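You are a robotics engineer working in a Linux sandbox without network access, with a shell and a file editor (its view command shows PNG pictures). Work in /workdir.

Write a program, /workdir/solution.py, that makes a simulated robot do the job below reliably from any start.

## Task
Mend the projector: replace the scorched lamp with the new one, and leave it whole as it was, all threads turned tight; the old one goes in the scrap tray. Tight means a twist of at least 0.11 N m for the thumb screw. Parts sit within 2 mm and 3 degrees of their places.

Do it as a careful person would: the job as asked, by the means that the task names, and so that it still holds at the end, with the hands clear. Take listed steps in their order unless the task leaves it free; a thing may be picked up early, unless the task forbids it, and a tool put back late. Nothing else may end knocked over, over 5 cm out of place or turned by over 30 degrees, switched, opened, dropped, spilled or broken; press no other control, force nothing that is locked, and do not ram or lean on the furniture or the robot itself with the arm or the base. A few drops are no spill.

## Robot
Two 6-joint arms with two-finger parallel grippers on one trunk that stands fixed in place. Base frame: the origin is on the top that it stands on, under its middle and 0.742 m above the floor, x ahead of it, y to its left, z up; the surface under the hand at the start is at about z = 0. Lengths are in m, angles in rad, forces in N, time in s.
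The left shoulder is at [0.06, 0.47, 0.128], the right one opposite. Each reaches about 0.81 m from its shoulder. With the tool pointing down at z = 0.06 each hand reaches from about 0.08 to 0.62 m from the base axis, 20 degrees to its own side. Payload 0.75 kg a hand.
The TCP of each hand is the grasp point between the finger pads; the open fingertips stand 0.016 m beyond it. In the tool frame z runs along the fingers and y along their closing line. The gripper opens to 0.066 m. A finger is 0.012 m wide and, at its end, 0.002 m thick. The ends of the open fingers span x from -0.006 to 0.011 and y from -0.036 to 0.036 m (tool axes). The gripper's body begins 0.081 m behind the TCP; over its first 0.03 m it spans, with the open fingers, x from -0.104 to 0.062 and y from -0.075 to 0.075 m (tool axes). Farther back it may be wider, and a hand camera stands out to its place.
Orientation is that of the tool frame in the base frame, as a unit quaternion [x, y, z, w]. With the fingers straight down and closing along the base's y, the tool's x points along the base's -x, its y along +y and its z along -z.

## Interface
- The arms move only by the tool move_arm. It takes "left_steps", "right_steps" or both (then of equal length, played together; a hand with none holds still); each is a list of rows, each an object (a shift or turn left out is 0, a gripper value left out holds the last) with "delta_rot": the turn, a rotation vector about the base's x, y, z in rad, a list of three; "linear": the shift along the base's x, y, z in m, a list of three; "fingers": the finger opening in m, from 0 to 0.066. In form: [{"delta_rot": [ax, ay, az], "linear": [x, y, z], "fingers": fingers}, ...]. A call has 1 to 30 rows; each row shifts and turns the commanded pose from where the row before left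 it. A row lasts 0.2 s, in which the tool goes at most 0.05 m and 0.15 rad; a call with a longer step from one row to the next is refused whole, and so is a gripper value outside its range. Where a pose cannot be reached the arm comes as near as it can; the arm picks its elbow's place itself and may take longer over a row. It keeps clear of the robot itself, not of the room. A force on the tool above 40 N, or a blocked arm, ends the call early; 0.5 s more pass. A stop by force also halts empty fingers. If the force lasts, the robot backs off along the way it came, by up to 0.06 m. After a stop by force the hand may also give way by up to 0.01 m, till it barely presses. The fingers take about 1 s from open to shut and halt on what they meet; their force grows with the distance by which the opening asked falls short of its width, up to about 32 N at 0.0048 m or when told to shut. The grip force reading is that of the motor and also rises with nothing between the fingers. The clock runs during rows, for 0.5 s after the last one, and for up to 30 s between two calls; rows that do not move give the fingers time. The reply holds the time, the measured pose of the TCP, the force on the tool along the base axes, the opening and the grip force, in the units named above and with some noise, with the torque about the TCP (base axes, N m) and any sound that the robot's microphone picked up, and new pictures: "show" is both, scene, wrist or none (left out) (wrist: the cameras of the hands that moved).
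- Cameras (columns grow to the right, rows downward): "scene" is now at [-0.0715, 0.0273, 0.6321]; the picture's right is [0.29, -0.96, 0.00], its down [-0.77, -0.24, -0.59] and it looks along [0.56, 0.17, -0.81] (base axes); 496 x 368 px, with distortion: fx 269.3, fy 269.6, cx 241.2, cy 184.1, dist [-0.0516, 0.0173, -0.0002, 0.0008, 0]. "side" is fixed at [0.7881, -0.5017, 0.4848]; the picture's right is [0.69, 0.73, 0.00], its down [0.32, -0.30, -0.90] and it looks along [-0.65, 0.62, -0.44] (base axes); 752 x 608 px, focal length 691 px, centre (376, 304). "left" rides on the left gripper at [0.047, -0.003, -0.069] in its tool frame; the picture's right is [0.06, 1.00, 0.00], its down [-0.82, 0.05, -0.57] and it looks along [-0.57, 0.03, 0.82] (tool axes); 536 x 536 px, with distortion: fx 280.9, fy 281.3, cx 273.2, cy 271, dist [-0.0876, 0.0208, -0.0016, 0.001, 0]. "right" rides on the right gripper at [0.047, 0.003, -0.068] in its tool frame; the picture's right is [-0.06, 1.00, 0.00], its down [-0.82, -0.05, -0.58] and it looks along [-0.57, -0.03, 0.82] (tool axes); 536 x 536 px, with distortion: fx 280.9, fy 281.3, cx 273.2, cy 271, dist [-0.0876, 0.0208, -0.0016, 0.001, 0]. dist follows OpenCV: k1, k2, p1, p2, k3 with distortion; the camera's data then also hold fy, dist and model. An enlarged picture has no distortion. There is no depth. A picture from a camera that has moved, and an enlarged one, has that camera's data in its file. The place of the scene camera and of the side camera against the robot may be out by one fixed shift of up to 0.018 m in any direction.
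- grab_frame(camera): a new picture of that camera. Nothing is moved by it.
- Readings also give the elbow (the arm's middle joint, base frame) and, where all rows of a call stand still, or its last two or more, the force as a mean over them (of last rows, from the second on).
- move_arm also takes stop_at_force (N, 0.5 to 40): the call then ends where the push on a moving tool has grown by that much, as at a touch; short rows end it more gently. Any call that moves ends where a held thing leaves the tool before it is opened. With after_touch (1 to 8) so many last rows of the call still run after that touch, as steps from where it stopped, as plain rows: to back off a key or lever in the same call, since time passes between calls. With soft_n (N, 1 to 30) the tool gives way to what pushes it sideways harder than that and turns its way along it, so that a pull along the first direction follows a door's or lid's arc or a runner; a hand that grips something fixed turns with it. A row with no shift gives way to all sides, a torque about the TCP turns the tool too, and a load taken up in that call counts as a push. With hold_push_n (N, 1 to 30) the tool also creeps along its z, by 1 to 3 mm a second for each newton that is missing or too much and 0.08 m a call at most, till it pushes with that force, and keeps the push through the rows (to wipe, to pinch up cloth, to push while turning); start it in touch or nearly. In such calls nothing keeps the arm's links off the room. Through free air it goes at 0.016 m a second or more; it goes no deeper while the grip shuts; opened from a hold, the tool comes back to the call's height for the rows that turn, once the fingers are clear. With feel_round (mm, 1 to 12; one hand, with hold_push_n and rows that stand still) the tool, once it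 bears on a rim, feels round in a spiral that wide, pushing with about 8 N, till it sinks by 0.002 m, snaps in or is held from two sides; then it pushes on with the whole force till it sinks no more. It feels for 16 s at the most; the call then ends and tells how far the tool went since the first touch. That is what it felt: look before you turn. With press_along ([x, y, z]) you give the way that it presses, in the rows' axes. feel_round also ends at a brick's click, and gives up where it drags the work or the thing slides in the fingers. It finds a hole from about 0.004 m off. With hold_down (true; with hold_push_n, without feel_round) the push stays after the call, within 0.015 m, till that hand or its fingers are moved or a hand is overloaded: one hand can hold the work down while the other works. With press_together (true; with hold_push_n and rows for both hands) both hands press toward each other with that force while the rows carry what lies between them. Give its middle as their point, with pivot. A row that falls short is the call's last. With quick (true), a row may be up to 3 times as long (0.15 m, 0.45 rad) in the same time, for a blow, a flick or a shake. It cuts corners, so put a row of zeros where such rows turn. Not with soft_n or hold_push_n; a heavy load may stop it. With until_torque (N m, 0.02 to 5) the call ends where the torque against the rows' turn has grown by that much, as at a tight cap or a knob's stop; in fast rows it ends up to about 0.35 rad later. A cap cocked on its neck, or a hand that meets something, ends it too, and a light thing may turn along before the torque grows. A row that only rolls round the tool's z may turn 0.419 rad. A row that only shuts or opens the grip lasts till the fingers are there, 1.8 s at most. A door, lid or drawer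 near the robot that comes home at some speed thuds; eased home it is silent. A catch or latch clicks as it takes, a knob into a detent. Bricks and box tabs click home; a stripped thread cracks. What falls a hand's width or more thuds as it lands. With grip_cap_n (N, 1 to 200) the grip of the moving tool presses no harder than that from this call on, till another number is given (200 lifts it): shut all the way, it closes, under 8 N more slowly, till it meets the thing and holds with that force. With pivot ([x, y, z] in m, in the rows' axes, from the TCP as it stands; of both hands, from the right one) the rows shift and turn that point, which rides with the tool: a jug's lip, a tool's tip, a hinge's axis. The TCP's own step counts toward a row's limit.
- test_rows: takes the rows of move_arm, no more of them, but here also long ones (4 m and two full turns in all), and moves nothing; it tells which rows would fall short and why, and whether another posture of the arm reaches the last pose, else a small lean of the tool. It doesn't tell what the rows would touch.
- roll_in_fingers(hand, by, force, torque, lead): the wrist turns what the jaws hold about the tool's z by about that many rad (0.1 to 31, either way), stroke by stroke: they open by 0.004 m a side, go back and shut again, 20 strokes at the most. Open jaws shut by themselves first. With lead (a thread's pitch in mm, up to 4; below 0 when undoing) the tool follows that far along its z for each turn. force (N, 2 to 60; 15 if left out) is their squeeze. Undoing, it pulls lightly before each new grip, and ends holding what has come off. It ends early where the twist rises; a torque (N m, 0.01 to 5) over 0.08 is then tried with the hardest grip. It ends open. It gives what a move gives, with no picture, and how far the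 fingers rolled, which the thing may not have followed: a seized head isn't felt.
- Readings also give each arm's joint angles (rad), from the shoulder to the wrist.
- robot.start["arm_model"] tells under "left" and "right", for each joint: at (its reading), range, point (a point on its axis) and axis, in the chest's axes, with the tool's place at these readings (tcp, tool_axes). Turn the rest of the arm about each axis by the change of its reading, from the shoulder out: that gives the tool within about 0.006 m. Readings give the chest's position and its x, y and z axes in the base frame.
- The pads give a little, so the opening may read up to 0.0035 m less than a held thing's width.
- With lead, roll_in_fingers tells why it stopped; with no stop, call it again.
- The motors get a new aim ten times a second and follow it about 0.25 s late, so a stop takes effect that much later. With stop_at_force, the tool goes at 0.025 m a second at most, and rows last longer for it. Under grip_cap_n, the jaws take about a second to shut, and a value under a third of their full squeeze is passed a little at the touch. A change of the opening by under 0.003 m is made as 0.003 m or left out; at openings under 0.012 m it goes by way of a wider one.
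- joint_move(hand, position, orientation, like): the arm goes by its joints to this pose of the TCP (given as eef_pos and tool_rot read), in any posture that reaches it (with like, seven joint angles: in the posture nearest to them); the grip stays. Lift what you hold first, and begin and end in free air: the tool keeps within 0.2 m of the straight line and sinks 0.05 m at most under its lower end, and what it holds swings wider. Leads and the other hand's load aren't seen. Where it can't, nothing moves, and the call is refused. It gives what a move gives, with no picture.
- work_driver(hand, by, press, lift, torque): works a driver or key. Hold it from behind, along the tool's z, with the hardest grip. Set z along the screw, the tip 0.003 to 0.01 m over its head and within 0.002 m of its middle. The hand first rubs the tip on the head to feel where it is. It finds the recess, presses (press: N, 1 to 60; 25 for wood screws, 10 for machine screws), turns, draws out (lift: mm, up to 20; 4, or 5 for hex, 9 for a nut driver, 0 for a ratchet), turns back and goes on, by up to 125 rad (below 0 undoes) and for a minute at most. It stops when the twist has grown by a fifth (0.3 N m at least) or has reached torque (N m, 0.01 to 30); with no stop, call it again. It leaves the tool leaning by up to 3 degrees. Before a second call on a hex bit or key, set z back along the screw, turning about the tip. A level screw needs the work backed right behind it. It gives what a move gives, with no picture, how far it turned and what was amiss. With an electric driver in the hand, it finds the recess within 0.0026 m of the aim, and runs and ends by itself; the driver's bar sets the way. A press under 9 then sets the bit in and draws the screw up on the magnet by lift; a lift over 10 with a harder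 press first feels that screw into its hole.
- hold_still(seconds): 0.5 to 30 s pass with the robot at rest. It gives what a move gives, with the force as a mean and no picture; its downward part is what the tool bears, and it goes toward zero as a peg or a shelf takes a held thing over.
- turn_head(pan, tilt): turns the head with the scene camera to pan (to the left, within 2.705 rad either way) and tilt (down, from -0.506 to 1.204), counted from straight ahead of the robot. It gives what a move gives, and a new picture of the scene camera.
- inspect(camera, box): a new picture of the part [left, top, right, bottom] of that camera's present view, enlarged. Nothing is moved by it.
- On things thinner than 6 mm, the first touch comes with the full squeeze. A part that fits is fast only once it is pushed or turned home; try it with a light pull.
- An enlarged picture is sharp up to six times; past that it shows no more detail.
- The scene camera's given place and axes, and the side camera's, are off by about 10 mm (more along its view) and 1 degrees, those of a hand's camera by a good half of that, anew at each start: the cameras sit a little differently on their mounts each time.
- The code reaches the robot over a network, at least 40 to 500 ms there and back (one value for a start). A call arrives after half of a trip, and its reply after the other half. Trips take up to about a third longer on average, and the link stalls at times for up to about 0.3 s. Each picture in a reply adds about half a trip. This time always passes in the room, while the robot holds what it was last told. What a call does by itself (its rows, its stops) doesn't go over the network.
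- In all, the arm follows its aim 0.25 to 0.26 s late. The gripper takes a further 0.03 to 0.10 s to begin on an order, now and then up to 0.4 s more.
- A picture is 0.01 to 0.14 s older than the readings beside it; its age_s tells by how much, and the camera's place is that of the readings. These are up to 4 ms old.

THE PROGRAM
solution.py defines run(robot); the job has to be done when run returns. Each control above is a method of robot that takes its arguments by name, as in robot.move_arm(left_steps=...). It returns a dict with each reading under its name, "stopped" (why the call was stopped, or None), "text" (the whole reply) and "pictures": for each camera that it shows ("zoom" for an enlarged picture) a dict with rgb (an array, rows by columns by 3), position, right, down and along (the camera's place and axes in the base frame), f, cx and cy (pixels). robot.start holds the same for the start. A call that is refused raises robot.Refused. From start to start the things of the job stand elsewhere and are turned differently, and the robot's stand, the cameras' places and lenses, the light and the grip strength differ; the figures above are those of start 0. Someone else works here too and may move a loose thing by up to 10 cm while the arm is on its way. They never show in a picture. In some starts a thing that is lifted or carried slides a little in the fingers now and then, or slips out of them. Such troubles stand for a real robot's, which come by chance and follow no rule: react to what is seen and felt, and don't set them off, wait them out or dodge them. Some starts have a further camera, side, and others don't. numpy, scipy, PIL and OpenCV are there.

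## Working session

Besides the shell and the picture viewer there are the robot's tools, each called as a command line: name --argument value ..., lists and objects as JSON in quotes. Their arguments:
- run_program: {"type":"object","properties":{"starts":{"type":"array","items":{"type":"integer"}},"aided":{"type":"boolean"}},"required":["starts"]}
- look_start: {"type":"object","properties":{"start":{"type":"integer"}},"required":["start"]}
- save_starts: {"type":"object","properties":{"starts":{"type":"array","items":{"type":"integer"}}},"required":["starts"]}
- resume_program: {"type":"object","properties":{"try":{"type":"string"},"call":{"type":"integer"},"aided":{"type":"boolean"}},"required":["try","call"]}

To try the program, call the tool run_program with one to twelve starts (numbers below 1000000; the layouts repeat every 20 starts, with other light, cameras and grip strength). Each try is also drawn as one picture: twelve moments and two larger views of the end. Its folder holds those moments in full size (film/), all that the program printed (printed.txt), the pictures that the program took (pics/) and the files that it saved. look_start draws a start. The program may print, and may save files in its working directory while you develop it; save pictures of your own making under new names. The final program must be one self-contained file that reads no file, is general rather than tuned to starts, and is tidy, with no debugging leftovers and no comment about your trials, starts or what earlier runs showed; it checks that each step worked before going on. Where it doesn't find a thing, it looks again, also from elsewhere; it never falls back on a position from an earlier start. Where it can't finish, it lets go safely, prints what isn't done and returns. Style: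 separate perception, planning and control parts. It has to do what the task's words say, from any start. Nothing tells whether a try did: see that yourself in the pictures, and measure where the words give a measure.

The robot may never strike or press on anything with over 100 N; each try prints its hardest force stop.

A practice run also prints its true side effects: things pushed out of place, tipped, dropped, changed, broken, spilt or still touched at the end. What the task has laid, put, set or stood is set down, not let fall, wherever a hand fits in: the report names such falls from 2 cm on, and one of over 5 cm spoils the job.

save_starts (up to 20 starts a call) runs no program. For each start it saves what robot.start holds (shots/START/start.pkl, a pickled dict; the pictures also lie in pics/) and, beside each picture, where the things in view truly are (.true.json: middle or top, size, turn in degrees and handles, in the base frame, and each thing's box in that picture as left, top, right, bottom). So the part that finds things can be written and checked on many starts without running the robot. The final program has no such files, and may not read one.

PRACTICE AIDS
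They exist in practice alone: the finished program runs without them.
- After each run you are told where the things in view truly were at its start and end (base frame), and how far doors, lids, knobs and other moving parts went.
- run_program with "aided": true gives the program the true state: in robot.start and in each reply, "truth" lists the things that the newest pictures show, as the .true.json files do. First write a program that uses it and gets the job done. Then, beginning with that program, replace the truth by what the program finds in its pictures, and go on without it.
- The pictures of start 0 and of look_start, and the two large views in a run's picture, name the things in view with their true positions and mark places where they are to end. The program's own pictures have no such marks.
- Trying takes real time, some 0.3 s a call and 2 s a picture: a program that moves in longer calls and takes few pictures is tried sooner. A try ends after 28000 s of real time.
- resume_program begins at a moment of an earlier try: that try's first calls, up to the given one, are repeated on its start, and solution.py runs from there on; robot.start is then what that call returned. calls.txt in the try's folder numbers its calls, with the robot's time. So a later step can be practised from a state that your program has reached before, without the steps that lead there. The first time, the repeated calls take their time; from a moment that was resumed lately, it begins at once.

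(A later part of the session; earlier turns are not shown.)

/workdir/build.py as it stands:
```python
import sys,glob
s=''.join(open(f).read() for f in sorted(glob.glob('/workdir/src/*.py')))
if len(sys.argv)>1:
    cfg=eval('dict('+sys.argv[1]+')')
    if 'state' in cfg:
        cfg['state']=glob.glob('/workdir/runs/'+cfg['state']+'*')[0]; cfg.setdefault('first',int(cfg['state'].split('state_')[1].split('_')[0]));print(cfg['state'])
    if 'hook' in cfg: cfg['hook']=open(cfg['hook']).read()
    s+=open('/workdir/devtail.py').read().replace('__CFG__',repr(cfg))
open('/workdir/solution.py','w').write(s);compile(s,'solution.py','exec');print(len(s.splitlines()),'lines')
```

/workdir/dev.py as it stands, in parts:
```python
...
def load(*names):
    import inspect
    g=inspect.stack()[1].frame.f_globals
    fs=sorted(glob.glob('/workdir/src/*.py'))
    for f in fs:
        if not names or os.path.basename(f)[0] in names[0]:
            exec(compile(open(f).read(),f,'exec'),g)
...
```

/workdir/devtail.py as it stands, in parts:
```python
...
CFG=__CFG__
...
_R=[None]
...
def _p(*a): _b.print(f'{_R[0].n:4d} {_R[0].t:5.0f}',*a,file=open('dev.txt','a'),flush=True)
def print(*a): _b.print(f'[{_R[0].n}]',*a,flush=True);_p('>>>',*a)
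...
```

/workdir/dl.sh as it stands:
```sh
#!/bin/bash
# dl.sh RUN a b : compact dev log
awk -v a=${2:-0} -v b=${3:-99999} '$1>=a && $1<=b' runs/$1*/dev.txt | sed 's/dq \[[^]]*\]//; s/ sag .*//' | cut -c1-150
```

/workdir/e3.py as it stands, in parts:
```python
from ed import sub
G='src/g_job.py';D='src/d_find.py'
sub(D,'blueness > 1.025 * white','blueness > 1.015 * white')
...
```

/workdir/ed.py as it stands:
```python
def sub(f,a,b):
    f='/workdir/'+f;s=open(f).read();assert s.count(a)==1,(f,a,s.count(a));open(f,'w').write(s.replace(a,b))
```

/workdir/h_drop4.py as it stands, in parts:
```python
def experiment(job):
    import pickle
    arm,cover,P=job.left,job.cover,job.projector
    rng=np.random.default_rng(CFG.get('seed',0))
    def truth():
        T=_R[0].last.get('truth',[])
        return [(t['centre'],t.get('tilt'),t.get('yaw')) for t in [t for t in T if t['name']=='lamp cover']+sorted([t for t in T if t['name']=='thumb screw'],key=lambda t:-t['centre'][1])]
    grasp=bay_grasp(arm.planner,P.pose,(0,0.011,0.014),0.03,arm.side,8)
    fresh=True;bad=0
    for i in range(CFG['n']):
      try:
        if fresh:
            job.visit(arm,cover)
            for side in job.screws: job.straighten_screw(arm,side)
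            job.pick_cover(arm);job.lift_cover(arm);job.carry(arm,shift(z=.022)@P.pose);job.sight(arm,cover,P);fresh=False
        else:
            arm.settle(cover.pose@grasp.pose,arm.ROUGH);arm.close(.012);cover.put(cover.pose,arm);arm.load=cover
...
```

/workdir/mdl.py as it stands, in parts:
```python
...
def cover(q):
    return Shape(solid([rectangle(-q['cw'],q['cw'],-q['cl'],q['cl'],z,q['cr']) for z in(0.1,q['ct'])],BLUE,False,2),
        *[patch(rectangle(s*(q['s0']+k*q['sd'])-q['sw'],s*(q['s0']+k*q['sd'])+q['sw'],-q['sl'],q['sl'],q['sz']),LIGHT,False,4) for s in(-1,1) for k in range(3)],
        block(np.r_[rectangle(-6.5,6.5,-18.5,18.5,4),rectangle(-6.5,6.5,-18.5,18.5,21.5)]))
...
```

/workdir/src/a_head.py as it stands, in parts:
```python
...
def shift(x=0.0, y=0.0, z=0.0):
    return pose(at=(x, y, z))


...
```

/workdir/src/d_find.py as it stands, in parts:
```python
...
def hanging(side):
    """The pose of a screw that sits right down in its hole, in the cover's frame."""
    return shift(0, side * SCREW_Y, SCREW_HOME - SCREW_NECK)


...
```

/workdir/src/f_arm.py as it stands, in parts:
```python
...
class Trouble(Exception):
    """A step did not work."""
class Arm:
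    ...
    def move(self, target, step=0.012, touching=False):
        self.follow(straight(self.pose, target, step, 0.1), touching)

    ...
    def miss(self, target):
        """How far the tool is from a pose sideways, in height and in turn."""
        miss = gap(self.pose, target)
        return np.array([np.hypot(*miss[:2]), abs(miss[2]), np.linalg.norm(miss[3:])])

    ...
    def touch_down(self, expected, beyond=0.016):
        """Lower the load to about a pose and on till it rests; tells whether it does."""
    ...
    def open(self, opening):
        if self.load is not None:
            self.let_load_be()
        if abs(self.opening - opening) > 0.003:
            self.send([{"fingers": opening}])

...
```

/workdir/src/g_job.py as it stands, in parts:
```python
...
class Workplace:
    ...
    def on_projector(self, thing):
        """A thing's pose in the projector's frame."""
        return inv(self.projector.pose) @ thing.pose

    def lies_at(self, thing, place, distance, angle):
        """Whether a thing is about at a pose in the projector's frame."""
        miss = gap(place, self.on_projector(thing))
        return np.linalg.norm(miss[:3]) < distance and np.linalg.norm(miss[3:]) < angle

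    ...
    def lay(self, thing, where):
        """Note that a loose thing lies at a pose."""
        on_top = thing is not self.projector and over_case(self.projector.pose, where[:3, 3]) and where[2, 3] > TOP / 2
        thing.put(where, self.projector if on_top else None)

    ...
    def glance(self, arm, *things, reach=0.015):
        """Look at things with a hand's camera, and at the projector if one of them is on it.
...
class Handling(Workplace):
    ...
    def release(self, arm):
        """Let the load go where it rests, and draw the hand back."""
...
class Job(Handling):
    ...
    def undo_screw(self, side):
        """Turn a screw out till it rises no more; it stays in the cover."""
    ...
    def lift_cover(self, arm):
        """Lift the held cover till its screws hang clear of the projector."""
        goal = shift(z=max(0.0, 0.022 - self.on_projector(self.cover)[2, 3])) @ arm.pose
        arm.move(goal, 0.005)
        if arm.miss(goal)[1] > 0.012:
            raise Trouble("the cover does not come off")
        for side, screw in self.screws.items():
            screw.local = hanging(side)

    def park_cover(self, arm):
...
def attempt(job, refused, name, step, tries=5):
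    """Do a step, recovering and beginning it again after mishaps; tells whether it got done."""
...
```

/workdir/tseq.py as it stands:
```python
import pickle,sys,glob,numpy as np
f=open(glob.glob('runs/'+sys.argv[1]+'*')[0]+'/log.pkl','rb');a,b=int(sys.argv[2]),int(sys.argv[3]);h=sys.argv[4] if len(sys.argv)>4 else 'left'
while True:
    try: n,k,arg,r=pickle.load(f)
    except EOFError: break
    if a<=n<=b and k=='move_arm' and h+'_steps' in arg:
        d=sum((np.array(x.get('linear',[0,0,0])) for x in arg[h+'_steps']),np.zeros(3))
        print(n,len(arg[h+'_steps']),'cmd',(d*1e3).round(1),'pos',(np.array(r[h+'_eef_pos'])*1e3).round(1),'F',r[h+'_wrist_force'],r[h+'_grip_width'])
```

run_program --starts '[141,142,143,144,145,146,147,148,149,150,151,152]' --aided true

```text
start 141: the program ran to its end; ended at 760 s after 533 calls; force stops 0; side effects: none; picture: runs/066_start141/film.png
truly, at the start (base frame, m): lamp cover middle [0.171, -0.002, 0.115], turned -90.0 degrees; new lamp middle [0.2, 0.376, 0.03], turned -75.0 degrees; thumb screw middle [0.171, 0.054, 0.113], turned -90.0 degrees; thumb screw middle [0.171, -0.058, 0.113], turned -90.0 degrees; scrap tray top [0.19, -0.26, 0.004], turned -90.0 degrees; white projector middle [0.201, 0.05, 0.054], turned -90.0 degrees; leaflet middle [0.512, 0.131, 0.133], turned -94.0 degrees; scrap tray middle [0.19, -0.26, 0.014], turned -90.0 degrees
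truly, at the end (base frame, m): lamp cover middle [0.14, 0.023, 0.115], turned -100.0 degrees; new lamp middle [0.2, 0.376, 0.03], turned -75.0 degrees; thumb screw middle [0.151, 0.077, 0.117], turned -6.0 degrees; thumb screw middle [0.13, -0.033, 0.117], turned 0.0 degrees; scrap tray top [0.19, -0.26, 0.004], turned -90.0 degrees; white projector middle [0.179, 0.068, 0.054], turned -101.0 degrees; scrap tray middle [0.19, -0.26, 0.014], turned -90.0 degrees; coiled network cable middle [0.56, -0.47, 0.01], turned -50.0 degrees; leaflet middle [0.512, 0.131, 0.133], turned -94.0 degrees
[533] END t 760 cpu 32

start 142: the program ran to its end; ended at 560 s after 325 calls; force stops 5, the hardest at 65 N; side effects: svc projector was pushed out of place; picture: runs/066_start142/film.png
truly, at the start (base frame, m): lamp cover middle [0.221, 0.048, 0.115], turned -90.0 degrees; new lamp middle [0.289, 0.446, 0.03], turned 122.0 degrees; thumb screw middle [0.221, 0.104, 0.113], turned -90.0 degrees; thumb screw middle [0.221, -0.008, 0.113], turned -90.0 degrees; scrap tray top [0.24, -0.21, 0.004], turned -90.0 degrees; white projector middle [0.251, 0.1, 0.054], turned -90.0 degrees; scrap tray middle [0.24, -0.21, 0.014], turned -90.0 degrees; leaflet middle [0.558, 0.119, 0.133], turned -79.0 degrees
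truly, at the end (base frame, m): lamp cover middle [0.132, -0.002, 0.12], turned -86.0 degrees; new lamp middle [0.289, 0.446, 0.03], turned 122.0 degrees; thumb screw middle [0.127, 0.055, 0.117], turned -15.0 degrees; thumb screw middle [0.147, -0.213, 0.011], turned -154.0 degrees; scrap tray top [0.24, -0.21, 0.004], turned -90.0 degrees; scrap tray middle [0.24, -0.21, 0.014], turned -90.0 degrees; coiled network cable middle [0.61, -0.42, 0.01], turned -50.0 degrees
[250] 1 the left arm cannot reach [0.21 0.04 0.15]
[252] put the cover back: the left arm was stopped on its way
[255] put the cover back: the left arm was stopped on its way
[258] put the cover back: the cover slipped from the fingers
[316] 0 the left arm cannot reach [0.16 0.02 0.14]
[318] put the cover back: the left arm was stopped on its way
[321] put the cover back: the left arm was stopped on its way
[324] put things down: the cover slipped from the fingers
[325] Not done: put the cover back; tighten the left screw; tighten the right screw; take the hands clear
[325] END t 560 cpu 24

start 143: the program ran to its end; ended at 696 s after 579 calls; force stops 0; side effects: svc projector was pushed out of place; picture: runs/066_start143/film.png
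truly, at the start (base frame, m): lamp cover middle [0.221, -0.002, 0.115], turned -90.0 degrees; new lamp middle [0.271, 0.329, 0.03], turned 171.0 degrees; thumb screw middle [0.221, 0.054, 0.113], turned -90.0 degrees; thumb screw middle [0.221, -0.058, 0.113], turned -90.0 degrees; scrap tray top [0.24, -0.26, 0.004], turned -90.0 degrees; white projector middle [0.251, 0.05, 0.054], turned -90.0 degrees; leaflet middle [0.513, 0.073, 0.133], turned -93.0 degrees; scrap tray middle [0.24, -0.26, 0.014], turned -90.0 degrees
truly, at the end (base frame, m): lamp cover middle [0.29, 0.327, 0.118], turned 176.0 degrees; new lamp middle [0.365, 0.454, 0.03], turned -173.0 degrees; thumb screw middle [0.585, 0.588, 0.008], turned -31.0 degrees; thumb screw middle [0.234, 0.33, 0.121], turned -131.0 degrees; scrap tray top [0.24, -0.26, 0.004], turned -90.0 degrees; white projector middle [0.339, 0.299, 0.054], turned 176.0 degrees; scrap tray middle [0.24, -0.26, 0.014], turned -90.0 degrees; leaflet middle [0.548, 0.059, 0.133], turned -100.0 degrees; coiled network cable middle [0.61, -0.47, 0.01], turned -50.0 degrees
[465] 14 [[-0.8, 2.6, -2.1], [1.5, 2.6, -3.7]] [([0.205, 0.01, 0.125], 1, -95.0), ([0.211, 0.065, 0.123], 1, -6.0), ([0.201, -0.046, 0.122], 1, -50.0)] [([0.206, 0.01, 0.117], 2, -93.0), ([0.21, 0.065, 0.117], 0, -9.0), ([0.204, -0.046, 0.117], 3, -41.0)] None
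[497] 15 the cover is not where it should be
[569] put the cover back: the cover slipped from the fingers
[579] 0 the left screw is not in the cover
[579] END t 696 cpu 40

start 144: the program ran to its end; ended at 896 s after 611 calls; force stops 0; side effects: none; picture: runs/066_start144/film.png
truly, at the start (base frame, m): lamp cover middle [0.271, -0.052, 0.115], turned -90.0 degrees; new lamp middle [0.211, 0.266, 0.03], turned 37.0 degrees; thumb screw middle [0.271, 0.004, 0.113], turned -90.0 degrees; thumb screw middle [0.271, -0.108, 0.113], turned -90.0 degrees; scrap tray top [0.29, -0.31, 0.004], turned -90.0 degrees; white projector middle [0.3, 0.0, 0.054], turned -90.0 degrees; scrap tray middle [0.29, -0.31, 0.014], turned -90.0 degrees; leaflet middle [0.551, 0.055, 0.133], turned -96.0 degrees
truly, at the end (base frame, m): lamp cover middle [0.27, -0.052, 0.115], turned -91.0 degrees; new lamp middle [0.211, 0.266, 0.03], turned 37.0 degrees; thumb screw middle [0.271, 0.004, 0.117], turned -100.0 degrees; thumb screw middle [0.245, -0.181, 0.011], turned -159.0 degrees; scrap tray top [0.29, -0.31, 0.004], turned -90.0 degrees; white projector middle [0.3, 0.0, 0.054], turned -90.0 degrees; scrap tray middle [0.29, -0.31, 0.014], turned -90.0 degrees; leaflet middle [0.551, 0.055, 0.133], turned -96.0 degrees; coiled network cable middle [0.66, -0.52, 0.01], turned -50.0 degrees
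[584] 16 [[-1.0, 0.4, 2.3], [-0.8, 0.4, 2.0]] [([0.27, -0.051, 0.128], 0, -90.0), ([0.271, 0.005, 0.125], 0, -42.0), ([0.272, -0.092, 0.126], 5, -27.0)] [([0.272, -0.052, 0.121], 5, -91.0), ([0.276, 0.003, 0.116], 26, -61.0), ([0.273, -0.093, 0.124], 8, -26.0)] None
[611] 17 the right screw is not in the cover
[611] END t 895 cpu 42

start 145: the program ran to its end; ended at 792 s after 696 calls; force stops 0; side effects: none; picture: runs/066_start145/film.png
truly, at the start (base frame, m): lamp cover middle [0.221, -0.052, 0.115], turned -90.0 degrees; new lamp middle [0.351, 0.255, 0.03], turned 22.0 degrees; thumb screw middle [0.221, 0.004, 0.113], turned -90.0 degrees; thumb screw middle [0.221, -0.108, 0.113], turned -90.0 degrees; scrap tray top [0.24, -0.31, 0.004], turned -90.0 degrees; white projector middle [0.25, 0.0, 0.054], turned -90.0 degrees; scrap tray middle [0.24, -0.31, 0.014], turned -90.0 degrees; leaflet middle [0.543, -0.054, 0.133], turned -93.0 degrees
truly, at the end (base frame, m): lamp cover middle [0.196, -0.034, 0.115], turned -98.0 degrees; new lamp middle [0.351, 0.255, 0.03], turned 22.0 degrees; thumb screw middle [0.205, 0.021, 0.117], turned -52.0 degrees; thumb screw middle [0.189, -0.09, 0.117], turned -49.0 degrees; scrap tray top [0.24, -0.31, 0.004], turned -90.0 degrees; white projector middle [0.234, 0.013, 0.054], turned -98.0 degrees; scrap tray middle [0.24, -0.31, 0.014], turned -90.0 degrees; leaflet middle [0.543, -0.054, 0.133], turned -93.0 degrees; coiled network cable middle [0.61, -0.52, 0.01], turned -50.0 degrees
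[696] END t 792 cpu 33

start 146: the program ran to its end; ended at 754 s after 626 calls; force stops 0; side effects: none; picture: runs/066_start146/film.png
truly, at the start (base frame, m): lamp cover middle [0.221, -0.002, 0.115], turned -90.0 degrees; new lamp middle [0.338, 0.341, 0.03], turned -2.0 degrees; thumb screw middle [0.221, 0.054, 0.113], turned -90.0 degrees; thumb screw middle [0.221, -0.058, 0.113], turned -90.0 degrees; scrap tray top [0.24, -0.26, 0.004], turned -90.0 degrees; white projector middle [0.251, 0.05, 0.054], turned -90.0 degrees; scrap tray middle [0.24, -0.26, 0.014], turned -90.0 degrees; leaflet middle [0.545, 0.046, 0.133], turned -74.0 degrees
truly, at the end (base frame, m): lamp cover middle [0.201, 0.012, 0.115], turned -97.0 degrees; new lamp middle [0.338, 0.341, 0.03], turned -2.0 degrees; thumb screw middle [0.208, 0.068, 0.117], turned -51.0 degrees; thumb screw middle [0.195, -0.044, 0.117], turned -53.0 degrees; scrap tray top [0.24, -0.26, 0.004], turned -90.0 degrees; white projector middle [0.236, 0.06, 0.054], turned -97.0 degrees; scrap tray middle [0.24, -0.26, 0.014], turned -90.0 degrees; leaflet middle [0.545, 0.046, 0.133], turned -74.0 degrees; coiled network cable middle [0.61, -0.47, 0.01], turned -50.0 degrees
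[626] END t 754 cpu 26

start 147: the program ran to its end; ended at 734 s after 628 calls; force stops 0; side effects: none; picture: runs/066_start147/film.png
truly, at the start (base frame, m): lamp cover middle [0.271, 0.048, 0.115], turned -90.0 degrees; new lamp middle [0.325, 0.35, 0.03], turned -116.0 degrees; thumb screw middle [0.271, 0.104, 0.113], turned -90.0 degrees; thumb screw middle [0.271, -0.008, 0.113], turned -90.0 degrees; scrap tray top [0.29, -0.21, 0.004], turned -90.0 degrees; white projector middle [0.301, 0.1, 0.054], turned -90.0 degrees; scrap tray middle [0.29, -0.21, 0.014], turned -90.0 degrees; leaflet middle [0.583, -0.039, 0.133], turned -81.0 degrees
truly, at the end (base frame, m): lamp cover middle [0.255, 0.059, 0.115], turned -95.0 degrees; new lamp middle [0.325, 0.35, 0.03], turned -116.0 degrees; thumb screw middle [0.26, 0.115, 0.117], turned -22.0 degrees; thumb screw middle [0.25, 0.003, 0.117], turned -53.0 degrees; scrap tray top [0.29, -0.21, 0.004], turned -90.0 degrees; white projector middle [0.289, 0.108, 0.054], turned -95.0 degrees; scrap tray middle [0.29, -0.21, 0.014], turned -90.0 degrees; leaflet middle [0.583, -0.039, 0.133], turned -81.0 degrees; coiled network cable middle [0.66, -0.42, 0.01], turned -50.0 degrees
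[628] END t 734 cpu 29

start 148: the program ran to its end; ended at 709 s after 491 calls; force stops 0; side effects: none; picture: runs/066_start148/film.png
truly, at the start (base frame, m): lamp cover middle [0.271, 0.098, 0.115], turned -90.0 degrees; new lamp middle [0.231, 0.494, 0.03], turned 162.0 degrees; thumb screw middle [0.271, 0.154, 0.113], turned -90.0 degrees; thumb screw middle [0.271, 0.042, 0.113], turned -90.0 degrees; scrap tray top [0.29, -0.16, 0.004], turned -90.0 degrees; white projector middle [0.3, 0.15, 0.054], turned -90.0 degrees; leaflet middle [0.588, 0.161, 0.133], turned -71.0 degrees; scrap tray middle [0.29, -0.16, 0.014], turned -90.0 degrees
truly, at the end (base frame, m): lamp cover middle [0.248, 0.115, 0.115], turned -98.0 degrees; new lamp middle [0.231, 0.494, 0.03], turned 162.0 degrees; thumb screw middle [0.255, 0.171, 0.117], turned -9.0 degrees; thumb screw middle [0.239, 0.06, 0.117], turned 78.0 degrees; scrap tray top [0.29, -0.16, 0.004], turned -90.0 degrees; white projector middle [0.283, 0.163, 0.054], turned -98.0 degrees; scrap tray middle [0.29, -0.16, 0.014], turned -90.0 degrees; leaflet middle [0.588, 0.161, 0.133], turned -71.0 degrees
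[491] END t 708 cpu 22

start 149: the program ran to its end; ended at 657 s after 576 calls; force stops 0; side effects: none; picture: runs/066_start149/film.png
truly, at the start (base frame, m): lamp cover middle [0.271, -0.002, 0.115], turned -90.0 degrees; new lamp middle [0.366, 0.276, 0.03], turned -154.0 degrees; thumb screw middle [0.271, 0.054, 0.113], turned -90.0 degrees; thumb screw middle [0.271, -0.058, 0.113], turned -90.0 degrees; scrap tray top [0.29, -0.26, 0.004], turned -90.0 degrees; white projector middle [0.301, 0.05, 0.054], turned -90.0 degrees; scrap tray middle [0.29, -0.26, 0.014], turned -90.0 degrees; leaflet middle [0.599, 0.037, 0.133], turned -101.0 degrees
truly, at the end (base frame, m): lamp cover middle [0.251, 0.012, 0.115], turned -97.0 degrees; new lamp middle [0.366, 0.276, 0.03], turned -154.0 degrees; thumb screw middle [0.257, 0.068, 0.117], turned -2.0 degrees; thumb screw middle [0.142, -0.205, 0.011], turned 22.0 degrees; scrap tray top [0.29, -0.26, 0.004], turned -90.0 degrees; white projector middle [0.286, 0.061, 0.054], turned -97.0 degrees; scrap tray middle [0.29, -0.26, 0.014], turned -90.0 degrees; leaflet middle [0.599, 0.037, 0.133], turned -101.0 degrees; coiled network cable middle [0.66, -0.47, 0.01], turned -50.0 degrees
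[198] take the cover off: the cover slipped from the fingers
[569] 13 [[0.1, -0.5, 2.0], [1.0, -0.5, 2.4]] [([0.252, 0.012, 0.128], 1, -96.0), ([0.258, 0.067, 0.125], 1, -2.0), ([0.244, -0.047, 0.128], 29, -51.0)] [([0.251, 0.012, 0.115], 0, -97.0), ([0.257, 0.068, 0.117], 0, -2.0), ([0.191, -0.187, 0.011], 83, -148.0)] None
[576] 14 the right screw is not in the cover
[576] END t 657 cpu 32

start 150: the program ran to its end; ended at 983 s after 738 calls; force stops 0; side effects: none; picture: runs/066_start150/film.png
truly, at the start (base frame, m): lamp cover middle [0.271, -0.052, 0.115], turned -90.0 degrees; new lamp middle [0.158, 0.276, 0.03], turned -52.0 degrees; thumb screw middle [0.271, 0.004, 0.113], turned -90.0 degrees; thumb screw middle [0.271, -0.108, 0.113], turned -90.0 degrees; scrap tray top [0.29, -0.31, 0.004], turned -90.0 degrees; white projector middle [0.3, 0.0, 0.054], turned -90.0 degrees; scrap tray middle [0.29, -0.31, 0.014], turned -90.0 degrees; leaflet middle [0.611, 0.11, 0.133], turned -86.0 degrees
truly, at the end (base frame, m): lamp cover middle [0.234, -0.046, 0.119], turned 175.0 degrees; new lamp middle [0.158, 0.276, 0.03], turned -52.0 degrees; thumb screw middle [0.505, -0.002, 0.011], turned 177.0 degrees; thumb screw middle [0.174, -0.05, 0.119], turned -118.0 degrees; scorched lamp middle [0.248, -0.036, 0.065], turned -97.0 degrees; scrap tray top [0.29, -0.31, 0.004], turned -90.0 degrees; white projector middle [0.284, 0.012, 0.054], turned -97.0 degrees; scrap tray middle [0.29, -0.31, 0.014], turned -90.0 degrees; leaflet middle [0.611, 0.11, 0.133], turned -86.0 degrees; coiled network cable middle [0.66, -0.52, 0.01], turned -50.0 degrees
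[584] 19 [[-0.6, -1.0, 2.0], [-0.3, -1.0, 2.6]] [([0.248, -0.037, 0.128], 0, -97.0), ([0.255, 0.017, 0.125], 0, -37.0), ([0.246, -0.096, 0.125], 0, -30.0)] [([0.248, -0.035, 0.121], 5, -98.0), ([0.256, 0.02, 0.117], 0, -37.0), ([0.246, -0.094, 0.124], 6, -31.0)] None
[619] 20 [[0.7, 1.1, 2.3], [1.5, 1.1, 1.8]] [([0.249, -0.035, 0.128], 0, -97.0), ([0.255, 0.021, 0.125], 0, -31.0), ([0.247, -0.094, 0.124], 1, -30.0)] [([0.247, -0.035, 0.121], 5, -100.0), ([0.256, 0.02, 0.117], 0, -31.0), ([0.243, -0.094, 0.124], 7, -33.0)] None
[626] 21 the right screw does not get upright
[684] put the cover back: the cover does not stay where it is put
[702] 0 the left arm was stopped on its way
[713] put the cover back: the cover has been moved
[725] 0 the left screw has been moved
[732] put the cover back: the cover is not where it should be
[738] 0 the left screw is not in the cover
[738] END t 982 cpu 59

start 151: the program ran to its end; ended at 689 s after 623 calls; force stops 0; side effects: none; picture: runs/066_start151/film.png
truly, at the start (base frame, m): lamp cover middle [0.221, -0.002, 0.115], turned -90.0 degrees; new lamp middle [0.167, 0.278, 0.03], turned 90.0 degrees; thumb screw middle [0.221, 0.054, 0.113], turned -90.0 degrees; thumb screw middle [0.221, -0.058, 0.113], turned -90.0 degrees; scrap tray top [0.24, -0.26, 0.004], turned -90.0 degrees; white projector middle [0.251, 0.05, 0.054], turned -90.0 degrees; scrap tray middle [0.24, -0.26, 0.014], turned -90.0 degrees; leaflet middle [0.585, 0.054, 0.133], turned -75.0 degrees
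truly, at the end (base frame, m): lamp cover middle [0.193, 0.019, 0.115], turned -99.0 degrees; new lamp middle [0.167, 0.278, 0.03], turned 90.0 degrees; thumb screw middle [0.202, 0.074, 0.117], turned -46.0 degrees; thumb screw middle [0.184, -0.036, 0.117], turned -51.0 degrees; scrap tray top [0.24, -0.26, 0.004], turned -90.0 degrees; white projector middle [0.231, 0.066, 0.054], turned -100.0 degrees; scrap tray middle [0.24, -0.26, 0.014], turned -90.0 degrees; coiled network cable middle [0.61, -0.47, 0.01], turned -50.0 degrees; leaflet middle [0.585, 0.054, 0.133], turned -75.0 degrees
[498] 16 the cover slipped from the fingers
[623] END t 689 cpu 37

start 152: the program ran to its end; ended at 704 s after 669 calls; force stops 0; side effects: none; picture: runs/066_start152/film.png
truly, at the start (base frame, m): lamp cover middle [0.271, 0.048, 0.115], turned -90.0 degrees; new lamp middle [0.22, 0.362, 0.03], turned 70.0 degrees; thumb screw middle [0.271, 0.104, 0.113], turned -90.0 degrees; thumb screw middle [0.271, -0.008, 0.113], turned -90.0 degrees; scrap tray top [0.29, -0.21, 0.004], turned -90.0 degrees; white projector middle [0.301, 0.1, 0.054], turned -90.0 degrees; scrap tray middle [0.29, -0.21, 0.014], turned -90.0 degrees; leaflet middle [0.654, 0.058, 0.133], turned -85.0 degrees
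truly, at the end (base frame, m): lamp cover middle [0.243, 0.068, 0.115], turned -99.0 degrees; new lamp middle [0.22, 0.362, 0.03], turned 70.0 degrees; thumb screw middle [0.252, 0.124, 0.117], turned -53.0 degrees; thumb screw middle [0.233, 0.013, 0.117], turned -14.0 degrees; scrap tray top [0.29, -0.21, 0.004], turned -90.0 degrees; white projector middle [0.28, 0.115, 0.054], turned -99.0 degrees; scrap tray middle [0.29, -0.21, 0.014], turned -90.0 degrees; leaflet middle [0.654, 0.058, 0.133], turned -85.0 degrees; coiled network cable middle [0.66, -0.42, 0.01], turned -50.0 degrees
[669] END t 704 cpu 39
```

```bash
cd /workdir && cat > tdrops2.py <<'E'
import pickle,sys,glob,numpy as np
rows=[]
for p in sys.argv[1:]:
  for d in sorted(glob.glob('runs/'+p+'*')):
    try: f=open(d+'/drops.pkl','rb')
    except OSError: continue
    while True:
        try: i,n,tips,t0,t1,heard=pickle.load(f)[:6]
        except EOFError: break
        if len(t0)<3: print('few',d,i);continue
        ok=len(t1)==3 and all(x[1]<3 and abs(x[0][2]-.117)<.0015 for x in t1[1:])
        c=np.array(t0[0][0]);yaw=np.radians(t0[0][2]+90)
        sep=np.linalg.norm(np.subtract(t0[1][0],t0[2][0])[:2])*1e3
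        dl,dr=[np.linalg.norm(np.subtract(t[0],c)[:2])*1e3 for t in t0[1:]]
        mv=np.linalg.norm(np.subtract(t1[0][0],c)[:2])*1e3 if t1 else 0
        rows.append((round(c[2]*1e3-115),tips[:,2].mean()+10,np.hypot(*tips[:,:2].T).max(),ok,dl,dr,t0[1][1],t0[2][1],mv))
        if not ok or max(t0[1][1],t0[2][1])>6: print(d[5:],i,n,'ok' if ok else 'BAD',tips.tolist(),'h',rows[-1][0],'dist',round(dl),round(dr),'tilt',t0[1][1],t0[2][1],'dz',[round((t[0][2]-c[2])*1e3) for t in t0[1:]])
A=np.array(rows,float)
for h in np.unique(A[:,0]):
    a=A[A[:,0]==h];print(int(h),len(a),'vis',a[:,1].mean().round(1),'off',a[:,2].mean().round(1),'bad',int((1-a[:,3]).sum()),'dl',np.percentile(a[:,4],[0,50,100]).round(),'dr',np.percentile(a[:,5],[0,50,90,100]).round(),'moved',np.percentile(a[:,8],[50,100]).round(1))
E
python3 tdrops2.py 066; grep -h " met " runs/066_*/dev.txt | awk '{print $4}' | sort -n | awk '{a[NR]=$1}END{print a[int(NR/2)],a[int(NR*.9)],a[NR],NR}'
```

```text
066_start143 14 465 BAD [[-0.8, 2.6, -2.1], [1.5, 2.6, -3.7]] h 10 dist 55 56 tilt 1 1 dz [-2, -3]
066_start144 16 584 BAD [[-1.0, 0.4, 2.3], [-0.8, 0.4, 2.0]] h 13 dist 56 41 tilt 0 5 dz [-3, -2]
066_start149 13 569 BAD [[0.1, -0.5, 2.0], [1.0, -0.5, 2.4]] h 13 dist 55 60 tilt 1 29 dz [-3, 0]
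066_start150 19 584 BAD [[-0.6, -1.0, 2.0], [-0.3, -1.0, 2.6]] h 13 dist 54 59 tilt 0 0 dz [-3, -3]
066_start150 20 619 BAD [[0.7, 1.1, 2.3], [1.5, 1.1, 1.8]] h 13 dist 56 59 tilt 0 1 dz [-3, -4]
10 12 vis 9.2 off 1.1 bad 1 dl [55. 55. 56.] dr [55. 56. 57. 57.] moved [1. 2.]
11 33 vis 10.3 off 0.9 bad 0 dl [54. 55. 57.] dr [55. 56. 57. 57.] moved [1.  2.2]
12 78 vis 11.4 off 0.9 bad 0 dl [54. 55. 58.] dr [54. 56. 57. 58.] moved [1.  2.2]
13 98 vis 12.1 off 0.8 bad 4 dl [54. 55. 58.] dr [41. 56. 57. 60.] moved [1.  2.2]
10 22 75 221
```

```bash
cd /workdir && ./dl.sh 066_start142 225 260 | cut -c1-220; python3 tseq.py 066_start142 243 258 | cut -c1-220
```

```text
 225   397   spot l cover True 1.00/136 d [-0. 0. 0.][ 0. -0. -0.]  
 225   397   off [2.6 5.2] z 18.8
 227   399   spot l cover True 1.00/136 d [0. 0. 0.1][-0.1 -0.1 0. ]  
 227   399   off [1.6 0.4] z 14.2
 230   402   spot l cover True 1.00/136 d [0. 0. 0.1][-0. -0.3 0.1]  
 230   402   off [0.8 0.7] z 14.6
 230   402   aim 6 0.8
 235   408   spot l cover True 1.00/136 d [-0. -0. -0.1][-0.  0.3 -0.1]  
 235   408   off [0.7 0.8] z 11.4
 235   408   met 11 [[-0.3, -0.7, 1.8], [-0.1, -0.7, 1.1]]
 238   411   spot l cover True 1.00/186 d [ 0.1 0.2 -0.1][-0.3 -0. -0.3]  local [ 0.1 0.2 -0.1][-0.3 -0. -0.3]
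 241   415   closed 0.012 0.011
 243   417   spot l cover True 0.99/137 d [ 0.8 -0.5 0.7][-4.2 -0.1 0. ]  
 243   417   spot l projector True 0.99/92 d [-2.7 1.5 0.1][-0.  0. -0.6]  
 243   417   off [ 2. 10.] z 7.1
 245   419   spot l cover True 0.95/140 d [-0. -1.8 1.8][-10.5  0.3  0.2]  
 245   419   off [ 3.  10.3] z 13.1
 248   422   spot l cover True 0.91/153 d [-0.1 -2.2 2. ][-14.4  0.4 -0. ]  
 248   422   off [ 3.5 16.2] z 16.5
 250   424   spot l cover True 0.91/146 d [-0. -1.9 1.8][-12.7  0.7  0.2]  
 250   424   spot l projector True 0.98/138 d [-0.7 -5.2 -0.3][-0.1 0.1 1.5]  
 250   424   off [ 3.6 16.3] z 16.6
 250   424 >>> 1 the left arm cannot reach [0.21 0.04 0.15]
 252   428    ! move_arm {'stopped': 'stopped in row 6 (left hand): the force on the tool passed its limit at 40 N (the readings are from after the st
 252   428 >>> put the cover back: the left arm was stopped on its way
 255   433    ! move_arm {'stopped': 'stopped in row 5 (left hand): the force on the tool passed its limit at 47 N (the readings are from after the st
 255   433 >>> put the cover back: the left arm was stopped on its way
 258   437    ! move_arm {'stopped': 'stopped in row 5 (left hand): the force on the tool passed its limit at 49 N (the readings are from after the st
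 258   437 >>> put the cover back: the cover slipped from the fingers
244 3 cmd [-3.4 -3.6 -2.5] pos [219.5  59.7 143.3] F [-5.3, 14.6, -12.5] 0.011
246 3 cmd [-2.1 -2.8  6.7] pos [219.4  58.6 146.4] F [-5.2, 20.3, -16.0] 0.011
247 2 cmd [-2.4 -0.   5.5] pos [219.3  58.6 146.5] F [2.2, -0.6, -4.7] 0.011
249 4 cmd [-0.9 -7.1 -8.4] pos [216.5  50.6 146.3] F [-6.7, 21.7, -17.6] 0.011
251 3 cmd [-0.4  1.1 15.4] pos [216.7  47.2 152. ] F [-2.5, 16.3, -26.3] 0.011
252 14 cmd [-42.6 167.8 -17.1] pos [193.1  52.7 144.7] F [-4.2, 18.2, -3.0] 0.011
253 2 cmd [-0.4 -1.2  8.5] pos [193.5  52.5 144.4] F [-2.0, 9.7, -3.8] 0.011
254 3 cmd [ 0.4 -1.9 20.3] pos [196.   46.8 153.6] F [-1.5, 12.4, -25.0] 0.011
255 12 cmd [-20.8 169.  -17.4] pos [177.3  56.9 139.6] F [-2.9, 18.9, -8.0] 0.01
256 2 cmd [-1.6  0.5  9.2] pos [178.1  56.5 139.5] F [-0.5, 10.6, -9.3] 0.01
257 4 cmd [ 0.7  2.1 22.9] pos [177.8  54.8 150.6] F [0.4, 8.2, -25.6] 0.01
258 11 cmd [ -4.1 161.  -14.9] pos [157.8  59.  145. ] F [-0.9, 10.0, -2.8] 0.0
```

```bash
cd /workdir && for r in runs/0{57,58,61}_*; do echo -n "$(basename $r | cut -c10-) "; awk '/STEP 7/{f=1} /STEP 8/{f=0} f&&/spot screw/' $r/dev.txt | sed 's/.*spot screw//' | tr '\n' ' '; echo; done
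```

```text
77  1 1.00/32 [ 0. -1.3 5.7][29.6 11.3 0. ]  1 1.00/28 [-0.3 0.3 -0.1][ 0.3 -0.3 0. ]  -1 1.00/29 [ 0.4 -0.2 0.5][0.1 0.3 0. ]  1 1.00/28 [0.4 0.5 0.1][0.2 0. 0. ]  -1 1.00/29 [ 0.6 -0.1 1.9][-0.3 -0.2 0. ] 
78  1 1.00/26 [ 0.4 -0.7 -0.6][ 0.5 -0.4 0. ]  -1 1.00/25 [ 0.2 -1. -0.5][ 0.5 -0.1 0. ] 
83  1 1.00/27 [ 0.1 0.4 -1.1][ 0.1 -0.6 0. ]  -1 1.00/29 [-0.2 0.4 -0.1][ 0. -0.7 0. ] 
85  1 1.00/28 [ 0. -0.9 -0.4][ 0.7 -0.2 0. ]  -1 1.00/29 [-0.2 -0.8 0.5][ 0.5 -0.1 0. ] 
86  1 1.00/28 [ 1.1 -0. -0.6][-0.1 -0.2 0. ]  -1 1.00/29 [0.8 0.1 0.6][-0.1 0.4 0. ] 
87  1 1.00/28 [ 1.3 -0.4 -0.6][0.9 0.1 0. ]  -1 1.00/29 [ 0.4 -0.9 0. ][ 0.6 -0.2 0. ] 
88  1 1.00/28 [ 0.9 -0.1 -0.2][ 0.1 -0.1 0. ]  -1 1.00/29 [0.9 0.3 0.4][-0.1 0.4 0. ]  1 1.00/27 [ 0.1 -1.1 -0.3][ 0.7 -0.5 0. ]  -1 1.00/29 [-0.3 -0.1 0.2][ 0.2 -0.3 0. ]  1 0.97/30 [ 1.9 -1.7 6.4][29.6 4.1 0. ]  1 1.00/28 [ 0.4 -0.3 -0.1][ 0.3 -0.1 0. ]  -1 1.00/28 [-0.2 0.5 0.1][-0.4 -0.3 0. ] 
89 
90  1 1.00/28 [-0.3 -0.5 -0.5][ 0.7 -0.5 0. ]  -1 1.00/28 [-0.4 -0.8 0.3][ 0.3 -0.1 0. ] 
91  1 1.00/28 [ 0.9 -0.2 -0.9][ 0.5 -0.3 0. ]  -1 1.00/29 [ 0.2 -0.4 -0.2][ 0.3 -0.2 0. ] 
92  1 1.00/27 [ 0.6 -0.5 0.1][ 0.1 -0.2 0. ]  -1 1.00/29 [ 0.2 -0.1 -0. ][ 0.1 -0.  0. ] 
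93  1 0.96/27 [-0.4 0.8 -0.8][-0.1 -0.9 0. ]  -1 1.00/29 [-0.4 0.4 0.1][-0.1 -0.6 0. ]  1 1.00/31 [-0.3 -1.6 5.4][ 29.4 -11.6  0. ]  1 1.00/28 [ 1.1 -0.4 -0.2][0.4 0.2 0. ]  -1 1.00/29 [ 0.2 0.1 -0. ][-0.1 0.1 0. ] 
140  1 1.00/28 [ 0.3 -0.7 0. ][ 0.4 -0.2 0. ]  -1 1.00/29 [ 0.4 -0.6 0.3][ 0.7 -0.1 0. ] 
55  1 1.00/27 [ 0.9 0.1 -1. ][ 0.2 -0.4 0. ]  -1 1.00/25 [ 1.  0.2 -0.4][ 0.1 -0.  0. ] 
56  1 1.00/28 [ 1.  0.1 -1. ][ 0.6 -0.3 0. ]  -1 1.00/29 [ 0.9 -0. -0.3][-0.2 0.1 0. ] 
57  1 1.00/27 [1. 0.5 1.1][-0. -0.9 0. ]  -1 1.00/29 [ 1.1 0.5 -0.2][-0.1 0.1 0. ] 
58  1 1.00/28 [-0.  0.6 -0.9][ 0.2 -0.9 0. ]  -1 1.00/29 [-0.3 0.1 0. ][-0.1 -0.4 0. ] 
89  1 1.00/28 [-0.4 0.5 -0.6][-0.3 -0.6 0. ]  -1 1.00/29 [-0.5 0.6 -0.4][-0.1 -0.5 0. ] 
94  1 1.00/27 [ 0.2 0.4 -0.3][-0.4 -0.5 0. ]  -1 1.00/29 [0.5 0.3 0.3][-0.3 0.2 0. ] 
95  1 1.00/28 [ 1.5 -0.2 -1.3][ 0.3 -0.2 0. ]  -1 1.00/29 [ 1.1 -0.3 -0.3][0.2 0.4 0. ] 
96  1 0.96/27 [-0.4 -0.3 1.4][ 1. -1.9 0. ]  -1 1.00/28 [-0.3 -0.7 -0.2][ 0.2 -0.1 0. ] 
97  1 1.00/27 [ 0.7 -0.8 -0.5][ 0.8 -0.3 0. ]  -1 1.00/24 [ 0.3 -0.8 1.6][-0.2 -0.3 0. ] 
98  1 1.00/27 [ 1.2 0.5 -0.3][0.3 0.1 0. ]  -1 1.00/29 [0.7 0.1 0.1][-0.3 0.4 0. ] 
99  1 1.00/28 [-0.7 -0.1 -0.6][ 0.4 -0.7 0. ]  -1 1.00/29 [-0.9 -0.3 -0.1][ 0. -0.5 0. ] 
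141  1 1.00/26 [ 0.6 -0.8 -0.3][ 0.1 -0.2 0. ]  -1 1.00/28 [-0.1 -1.  0.1][ 0.6 -0.1 0. ] 
142  1 1.00/27 [ 0.7 -0.2 -0.3][ 0.1 -0.2 0. ]  -1 1.00/27 [-0.6 0.1 -0.1][ 0.3 -0.8 0. ] 
143  1 1.00/27 [ 0.2 -0. -1.6][ 0.6 -1.  0. ]  -1 1.00/29 [-0.1 -0.3 -0.5][-0.2 -0.4 0. ] 
144  1 1.00/28 [-0.4 -0. -0.1][ 0.4 -0.6 0. ]  -1 1.00/29 [-0.7 0.2 0.2][-0.1 -0.6 0. ] 
145  1 1.00/28 [ 0.9 -0.6 -0.3][ 0.8 -0.  0. ]  -1 1.00/29 [ 0.5 -0.8 0. ][0.5 0.1 0. ] 
146  1 1.00/28 [-0.4 -0.4 -1.5][ 0.9 -1.  0. ]  -1 1.00/29 [-0.5 -0.6 0.1][ 0.2 -0.4 0. ] 
147  1 1.00/27 [ 1.4 -0.4 -1. ][ 0.6 -0.1 0. ]  -1 1.00/29 [ 0.7 -0.5 1.7][ 0.1 -0.8 0. ] 
148  1 1.00/27 [ 0.8 0.4 -0.5][0.5 0.1 0. ]  -1 1.00/28 [0.3 0.3 0.2][-0.4 0.3 0. ] 
149  1 1.00/27 [0.6 0.8 0. ][-0.6 -0.3 0. ]  -1 1.00/29 [ 0.3 0.9 -0.1][-0.2 -0.1 0. ] 
150  1 1.00/28 [ 0.5 -0.9 -0.7][ 0.7 -0.2 0. ]  -1 1.00/28 [ 0.4 -0.7 1.4][-0.2 -0.6 0. ] 
151  1 1.00/28 [ 0.6 -0.6 0.1][ 0.3 -0.2 0. ]  -1 1.00/29 [ 0.5 -0.8 0.2][0.2 0.5 0. ] 
152  1 1.00/27 [ 1.2 -0.3 -1.1][ 0.6 -0.  0. ]  -1 1.00/29 [ 0.5 -0.4 -0.1][ 0.2 -0.1 0. ] 
```

```bash
cd /workdir && ./dl.sh 066_start143 490 572 | grep -v "spot l cover True 1.00" | cut -c1-180 | head -70
```

```text
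 492   555   spot l cover True 0.79/120 d [ 0.1 -2.8 -4. ][13.4 -2.  1.2]  
 492   555   spot l projector True 0.96/129 d [-0.5 2.1 -0.7][ 0.2 -0.5 0. ]  
 492   555   off [ 3.9 14. ] z 15.6
 494   557   spot l cover True 0.69/112 d [ 1.  6.7 -0.7][ 3.9 -1.  0.6]  
 494   557   spot l projector True 0.96/117 d [-3.8 5.4 -1.6][ 0.5 0.2 -1.5]  
 494   557   off [5.7 9.3] z 9.3
 497   559   spot l cover False 0.21/31 d [-1.  0.1 1.2][-2.1 0.5 -0.7]  
 497   559   spot l projector True 1.00/45 d [-2.6 2.4 -1.2][ 0.3 -0. -0.7]  
 497   559 >>> 15 the cover is not where it should be
 499   564   travel l [0.189 0.204 0.152] miss [ 8.6  7.6 47.3] 4s
 500   564   spot l cover False 0.12/18 d [-0.8 -1.1 -1.8][ 0.2 -1.3 0.5]  
 500   564   spot l projector False 0.33/9 d [ 15.7 33.8 -11.2][ 0.7 -2.2 -0. ]  
 504   569   touch True [-0.3 -0.7 8.9][-1.6 0.5 0.1]
 508   578   travel l [0.172 0.192 0.24 ] miss [ 2.1  0.3 19.4] 6s
 509   578   spot l projector False 0.08/23 d [-29.2 -17.3 11.6][2. 1.1 3.7]  
 510   584   travel l [0.33 0.47 0.25] miss [1.4 1.3 8.6] 5s
 511   585   detect projector True [164.7 197.5 107. ][ 0.  0. -54.5] 0.5s
 512   588   travel l [0.278 0.332 0.239] miss [1.6 1.5 7.4] 4s
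 513   588   spot l projector True 0.61/156 d [ 2.  1.2 -0.7][ 0.4 -0. -0.2]  
 513   588   spot l cover False 0.06/22 d [-0.7 0.4 -0.9][-0.6 -0.  2.8]  local [-43.6 170.1 12.4][ -1.7 -0.4 -44.9]
 513   588   detect cover True [174.8 190.2 110. ][ 0.  0. -59.1] 0.4s
 514   593   travel l [0.33 0.47 0.25] miss [ 1.3  0.5 11.8] 4s
 517   594   detect cover True [172.8 190.4 110. ][ 0.  -0. -58.9] 1.2s
 518   600   travel l [0.173 0.19  0.23 ] miss [ 2.9  0.3 11.3] 6s
 519   600   spot l projector True 0.85/267 d [-3. -3.5 1.2][-0.2 -0.1 0.2]  
 519   600   spot l cover True 0.92/354 d [1.6 0.6 0.5][-0.3 -0.5 0.1]  local [10.3 2.  3.7][ 0.1 -0.7 -4.1]
 519   600  pick cover 0.012 lean 8 [171. 187.8 111.3][ -0.2 -0.7 -58.7]
 520   605   travel l [0.184 0.197 0.178] miss [ 2.6  1.1 14.5] 5s
 521   605   spot l cover True 0.98/273 d [0.4 0.9 0.6][-0.1 0.1 -0.3]  local [9.8 2.9 4.3][-0. -0.7 -4.4]
 523   606   spot l cover True 0.98/266 d [-0.1 -0.1 0. ][-0. 0. 0.]  local [9.8 2.8 4.3][-0.1 -0.7 -4.4]
 525   607   spot l cover True 0.97/238 d [ 0. -0.  0.1][0. 0.2 0. ]  local [9.8 2.8 4.4][-0.2 -0.6 -4.3]
 530   612   settle 5 [ 1.2  0.7 13.8]
 531   613   closed 0.012 0.0111
 533   618   travel l [0.286 0.329 0.152] miss [ 5.2  1.6 22.2] 3s
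 534   618   spot l cover True 0.84/153 d [-0.4 0.5 -6. ][ -2.3 -17.3  0.6]  
 534   618   spot l projector False 0.23/3 d [-1.7 -9.6 1.2][-0.1 0. -0. ]  
 539   624   touch True [ 3.4 -0.4 1.3][-0.5 -0.7 0.4]
 543   635   travel l [0.279 0.33  0.232] miss [ 1.1  3.7 10.5] 7s
 544   635   spot l projector False 0.04/8 d [ 6.1 -28.5 -8.4][0.2 0.6 3.8]  
 545   638   travel l [0.33 0.47 0.25] miss [ 1.   2.1 11.9] 3s
 546   639   detect projector True [281. 343.3 107. ][ -0.  -0. -96.4] 0.6s
 547   643   travel l [0.458 0.365 0.231] miss [1.  1.1 8.2] 3s
 548   643   spot l projector True 0.88/171 d [ 0.8 -2.1 -1.3][ 1.1 -0.3 0.1]  
 548   643   spot l cover False 0.06/18 d [ 29.4 -48.1 -16.3][-0.2 -0.3 2.2]  local [-41.1 173.4  4. ][ 0.6 -0.6 -44.6]
 548   643   detect cover False  2.2s
 549   649   travel l [0.33 0.47 0.25] miss [ 2.2  2.2 16.4] 6s
 552   650   detect cover True [283.6 332.2 110. ][ -0.   0. -102.3] 1.5s
 555   653   detect cover True [283.6 332.2 110. ][  0.   0. -102.3] 1.7s
 556   657   travel l [0.284 0.332 0.23 ] miss [ 0.9  3.5 10.1] 4s
 557   657   spot l cover True 0.89/342 d [-1.6 -3.1 -0.6][-3.1 -1.1 0. ]  local [11.5 2.4 3.1][ 1.5 -3.7 -5.9]
 557   657  pick cover 0.012 lean 6 [279.9 328.2 110.4][ -0.8  -3.6 -102.3]
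 559   667   travel l [0.294 0.328 0.178] miss [2.  0.5 5.5] 10s
 560   667   spot l cover True 0.84/242 d [0.1 0.1 1.2][ 0. -0.5 -0.1]  local [11.3 2.5 4.3][ 1.9 -3.6 -6. ]
 562   668   spot l cover True 0.86/237 d [0. 0. 0.][ 0.  0.1 -0. ]  local [11.3 2.5 4.4][ 1.9 -3.6 -6. ]
 564   670   spot l cover True 0.86/208 d [-0.  0.  0.1][0.1 0.1 0.1]  local [11.3 2.5 4.4][ 1.7 -3.6 -5.9]
 567   673   closed 0.012 0.0111
 569   679    ! move_arm {'stopped': 'stopped in row 14 (left hand): the held thing left the tool; the commanded pose is now the measured one'}
 569   679 >>> put the cover back: the cover slipped from the fingers
 572   683 STEP 7 put the cover back
```

```bash
cd /workdir && python3 - <<'E'
from ed import sub
sub('src/g_job.py','''        """Lift the held cover till its screws hang clear of the projector."""
        goal = shift(z=max(0.0, 0.022 - self.on_projector(self.cover)[2, 3])) @ arm.pose
        arm.move(goal, 0.005)
        if arm.miss(goal)[1] > 0.012:
            raise Trouble("the cover does not come off")
        for side, screw in self.screws.items():
            screw.local = hanging(side)
''','''        """Lift the held cover till its screws hang clear of the projector; one that still holds is undone again."""
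        start, lay_at = arm.pose, self.cover.pose
        arm.move(shift(z=max(0.0, 0.022 - self.on_projector(self.cover)[2, 3])) @ start, 0.005, touching=True)
        self.glance(arm, self.cover, self.projector)
        for side, screw in self.screws.items():
            screw.local = hanging(side)
            if self.lies_at(screw, hanging(side), 0.012, 1.0):
                arm.touch_down(start)
                self.release(arm)
                self.lay(self.cover, lay_at)
                self.undo_screw(side)
                raise Trouble(f"the {screw.name} still held the cover")
''')
open('h_stuck.py','w').write('''
def experiment(job):
    for i in range(CFG['n']):
        for name,step in (('close',job.close_bay),('open',job.open_bay)):
            _p('STEP',name,i)
            if not attempt(job,_R[0].Refused,name,step): raise SystemExit
    raise SystemExit
if k==7: experiment(job)
''')
E
ls runs/066_start142/state_7*; python3 build.py "halt=0,hook='h_stuck.py',state='066_start142/state_7_2',n=5"
```

```text
runs/066_start142/state_7_207.pkl
runs/066_start142/state_7_261.pkl
/workdir/runs/066_start142/state_7_261.pkl
2127 lines
```

```bash
cd /workdir && python3 build.py "halt=0,hook='h_stuck.py',state='066_start142/state_7_207',n=6"
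```

```text
/workdir/runs/066_start142/state_7_207.pkl
2127 lines
```

resume_program --try "066_start142" --call 207

```text
start 142: the program ran to its end; ended at 832 s after 326 calls; force stops 0; side effects: none; picture: runs/067_start142/film.png
truly, at the start (base frame, m): lamp cover middle [0.221, 0.048, 0.115], turned -90.0 degrees; new lamp middle [0.289, 0.446, 0.03], turned 122.0 degrees; thumb screw middle [0.221, 0.104, 0.113], turned -90.0 degrees; thumb screw middle [0.221, -0.008, 0.113], turned -90.0 degrees; scrap tray top [0.24, -0.21, 0.004], turned -90.0 degrees; white projector middle [0.251, 0.1, 0.054], turned -90.0 degrees; scrap tray middle [0.24, -0.21, 0.014], turned -90.0 degrees; leaflet middle [0.558, 0.119, 0.133], turned -79.0 degrees
truly, at the end (base frame, m): lamp cover middle [0.176, 0.225, 0.12], turned -138.0 degrees; new lamp middle [0.289, 0.446, 0.03], turned 122.0 degrees; thumb screw middle [0.218, 0.262, 0.117], turned -47.0 degrees; thumb screw middle [0.136, 0.187, 0.117], turned -73.0 degrees; scorched lamp middle [0.212, 0.054, 0.065], turned -93.0 degrees; scrap tray top [0.24, -0.21, 0.004], turned -90.0 degrees; white projector middle [0.244, 0.104, 0.054], turned -93.0 degrees; scrap tray middle [0.24, -0.21, 0.014], turned -90.0 degrees; coiled network cable middle [0.61, -0.42, 0.01], turned -50.0 degrees; leaflet middle [0.558, 0.119, 0.133], turned -79.0 degrees
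[533] END t 831 cpu 31
```

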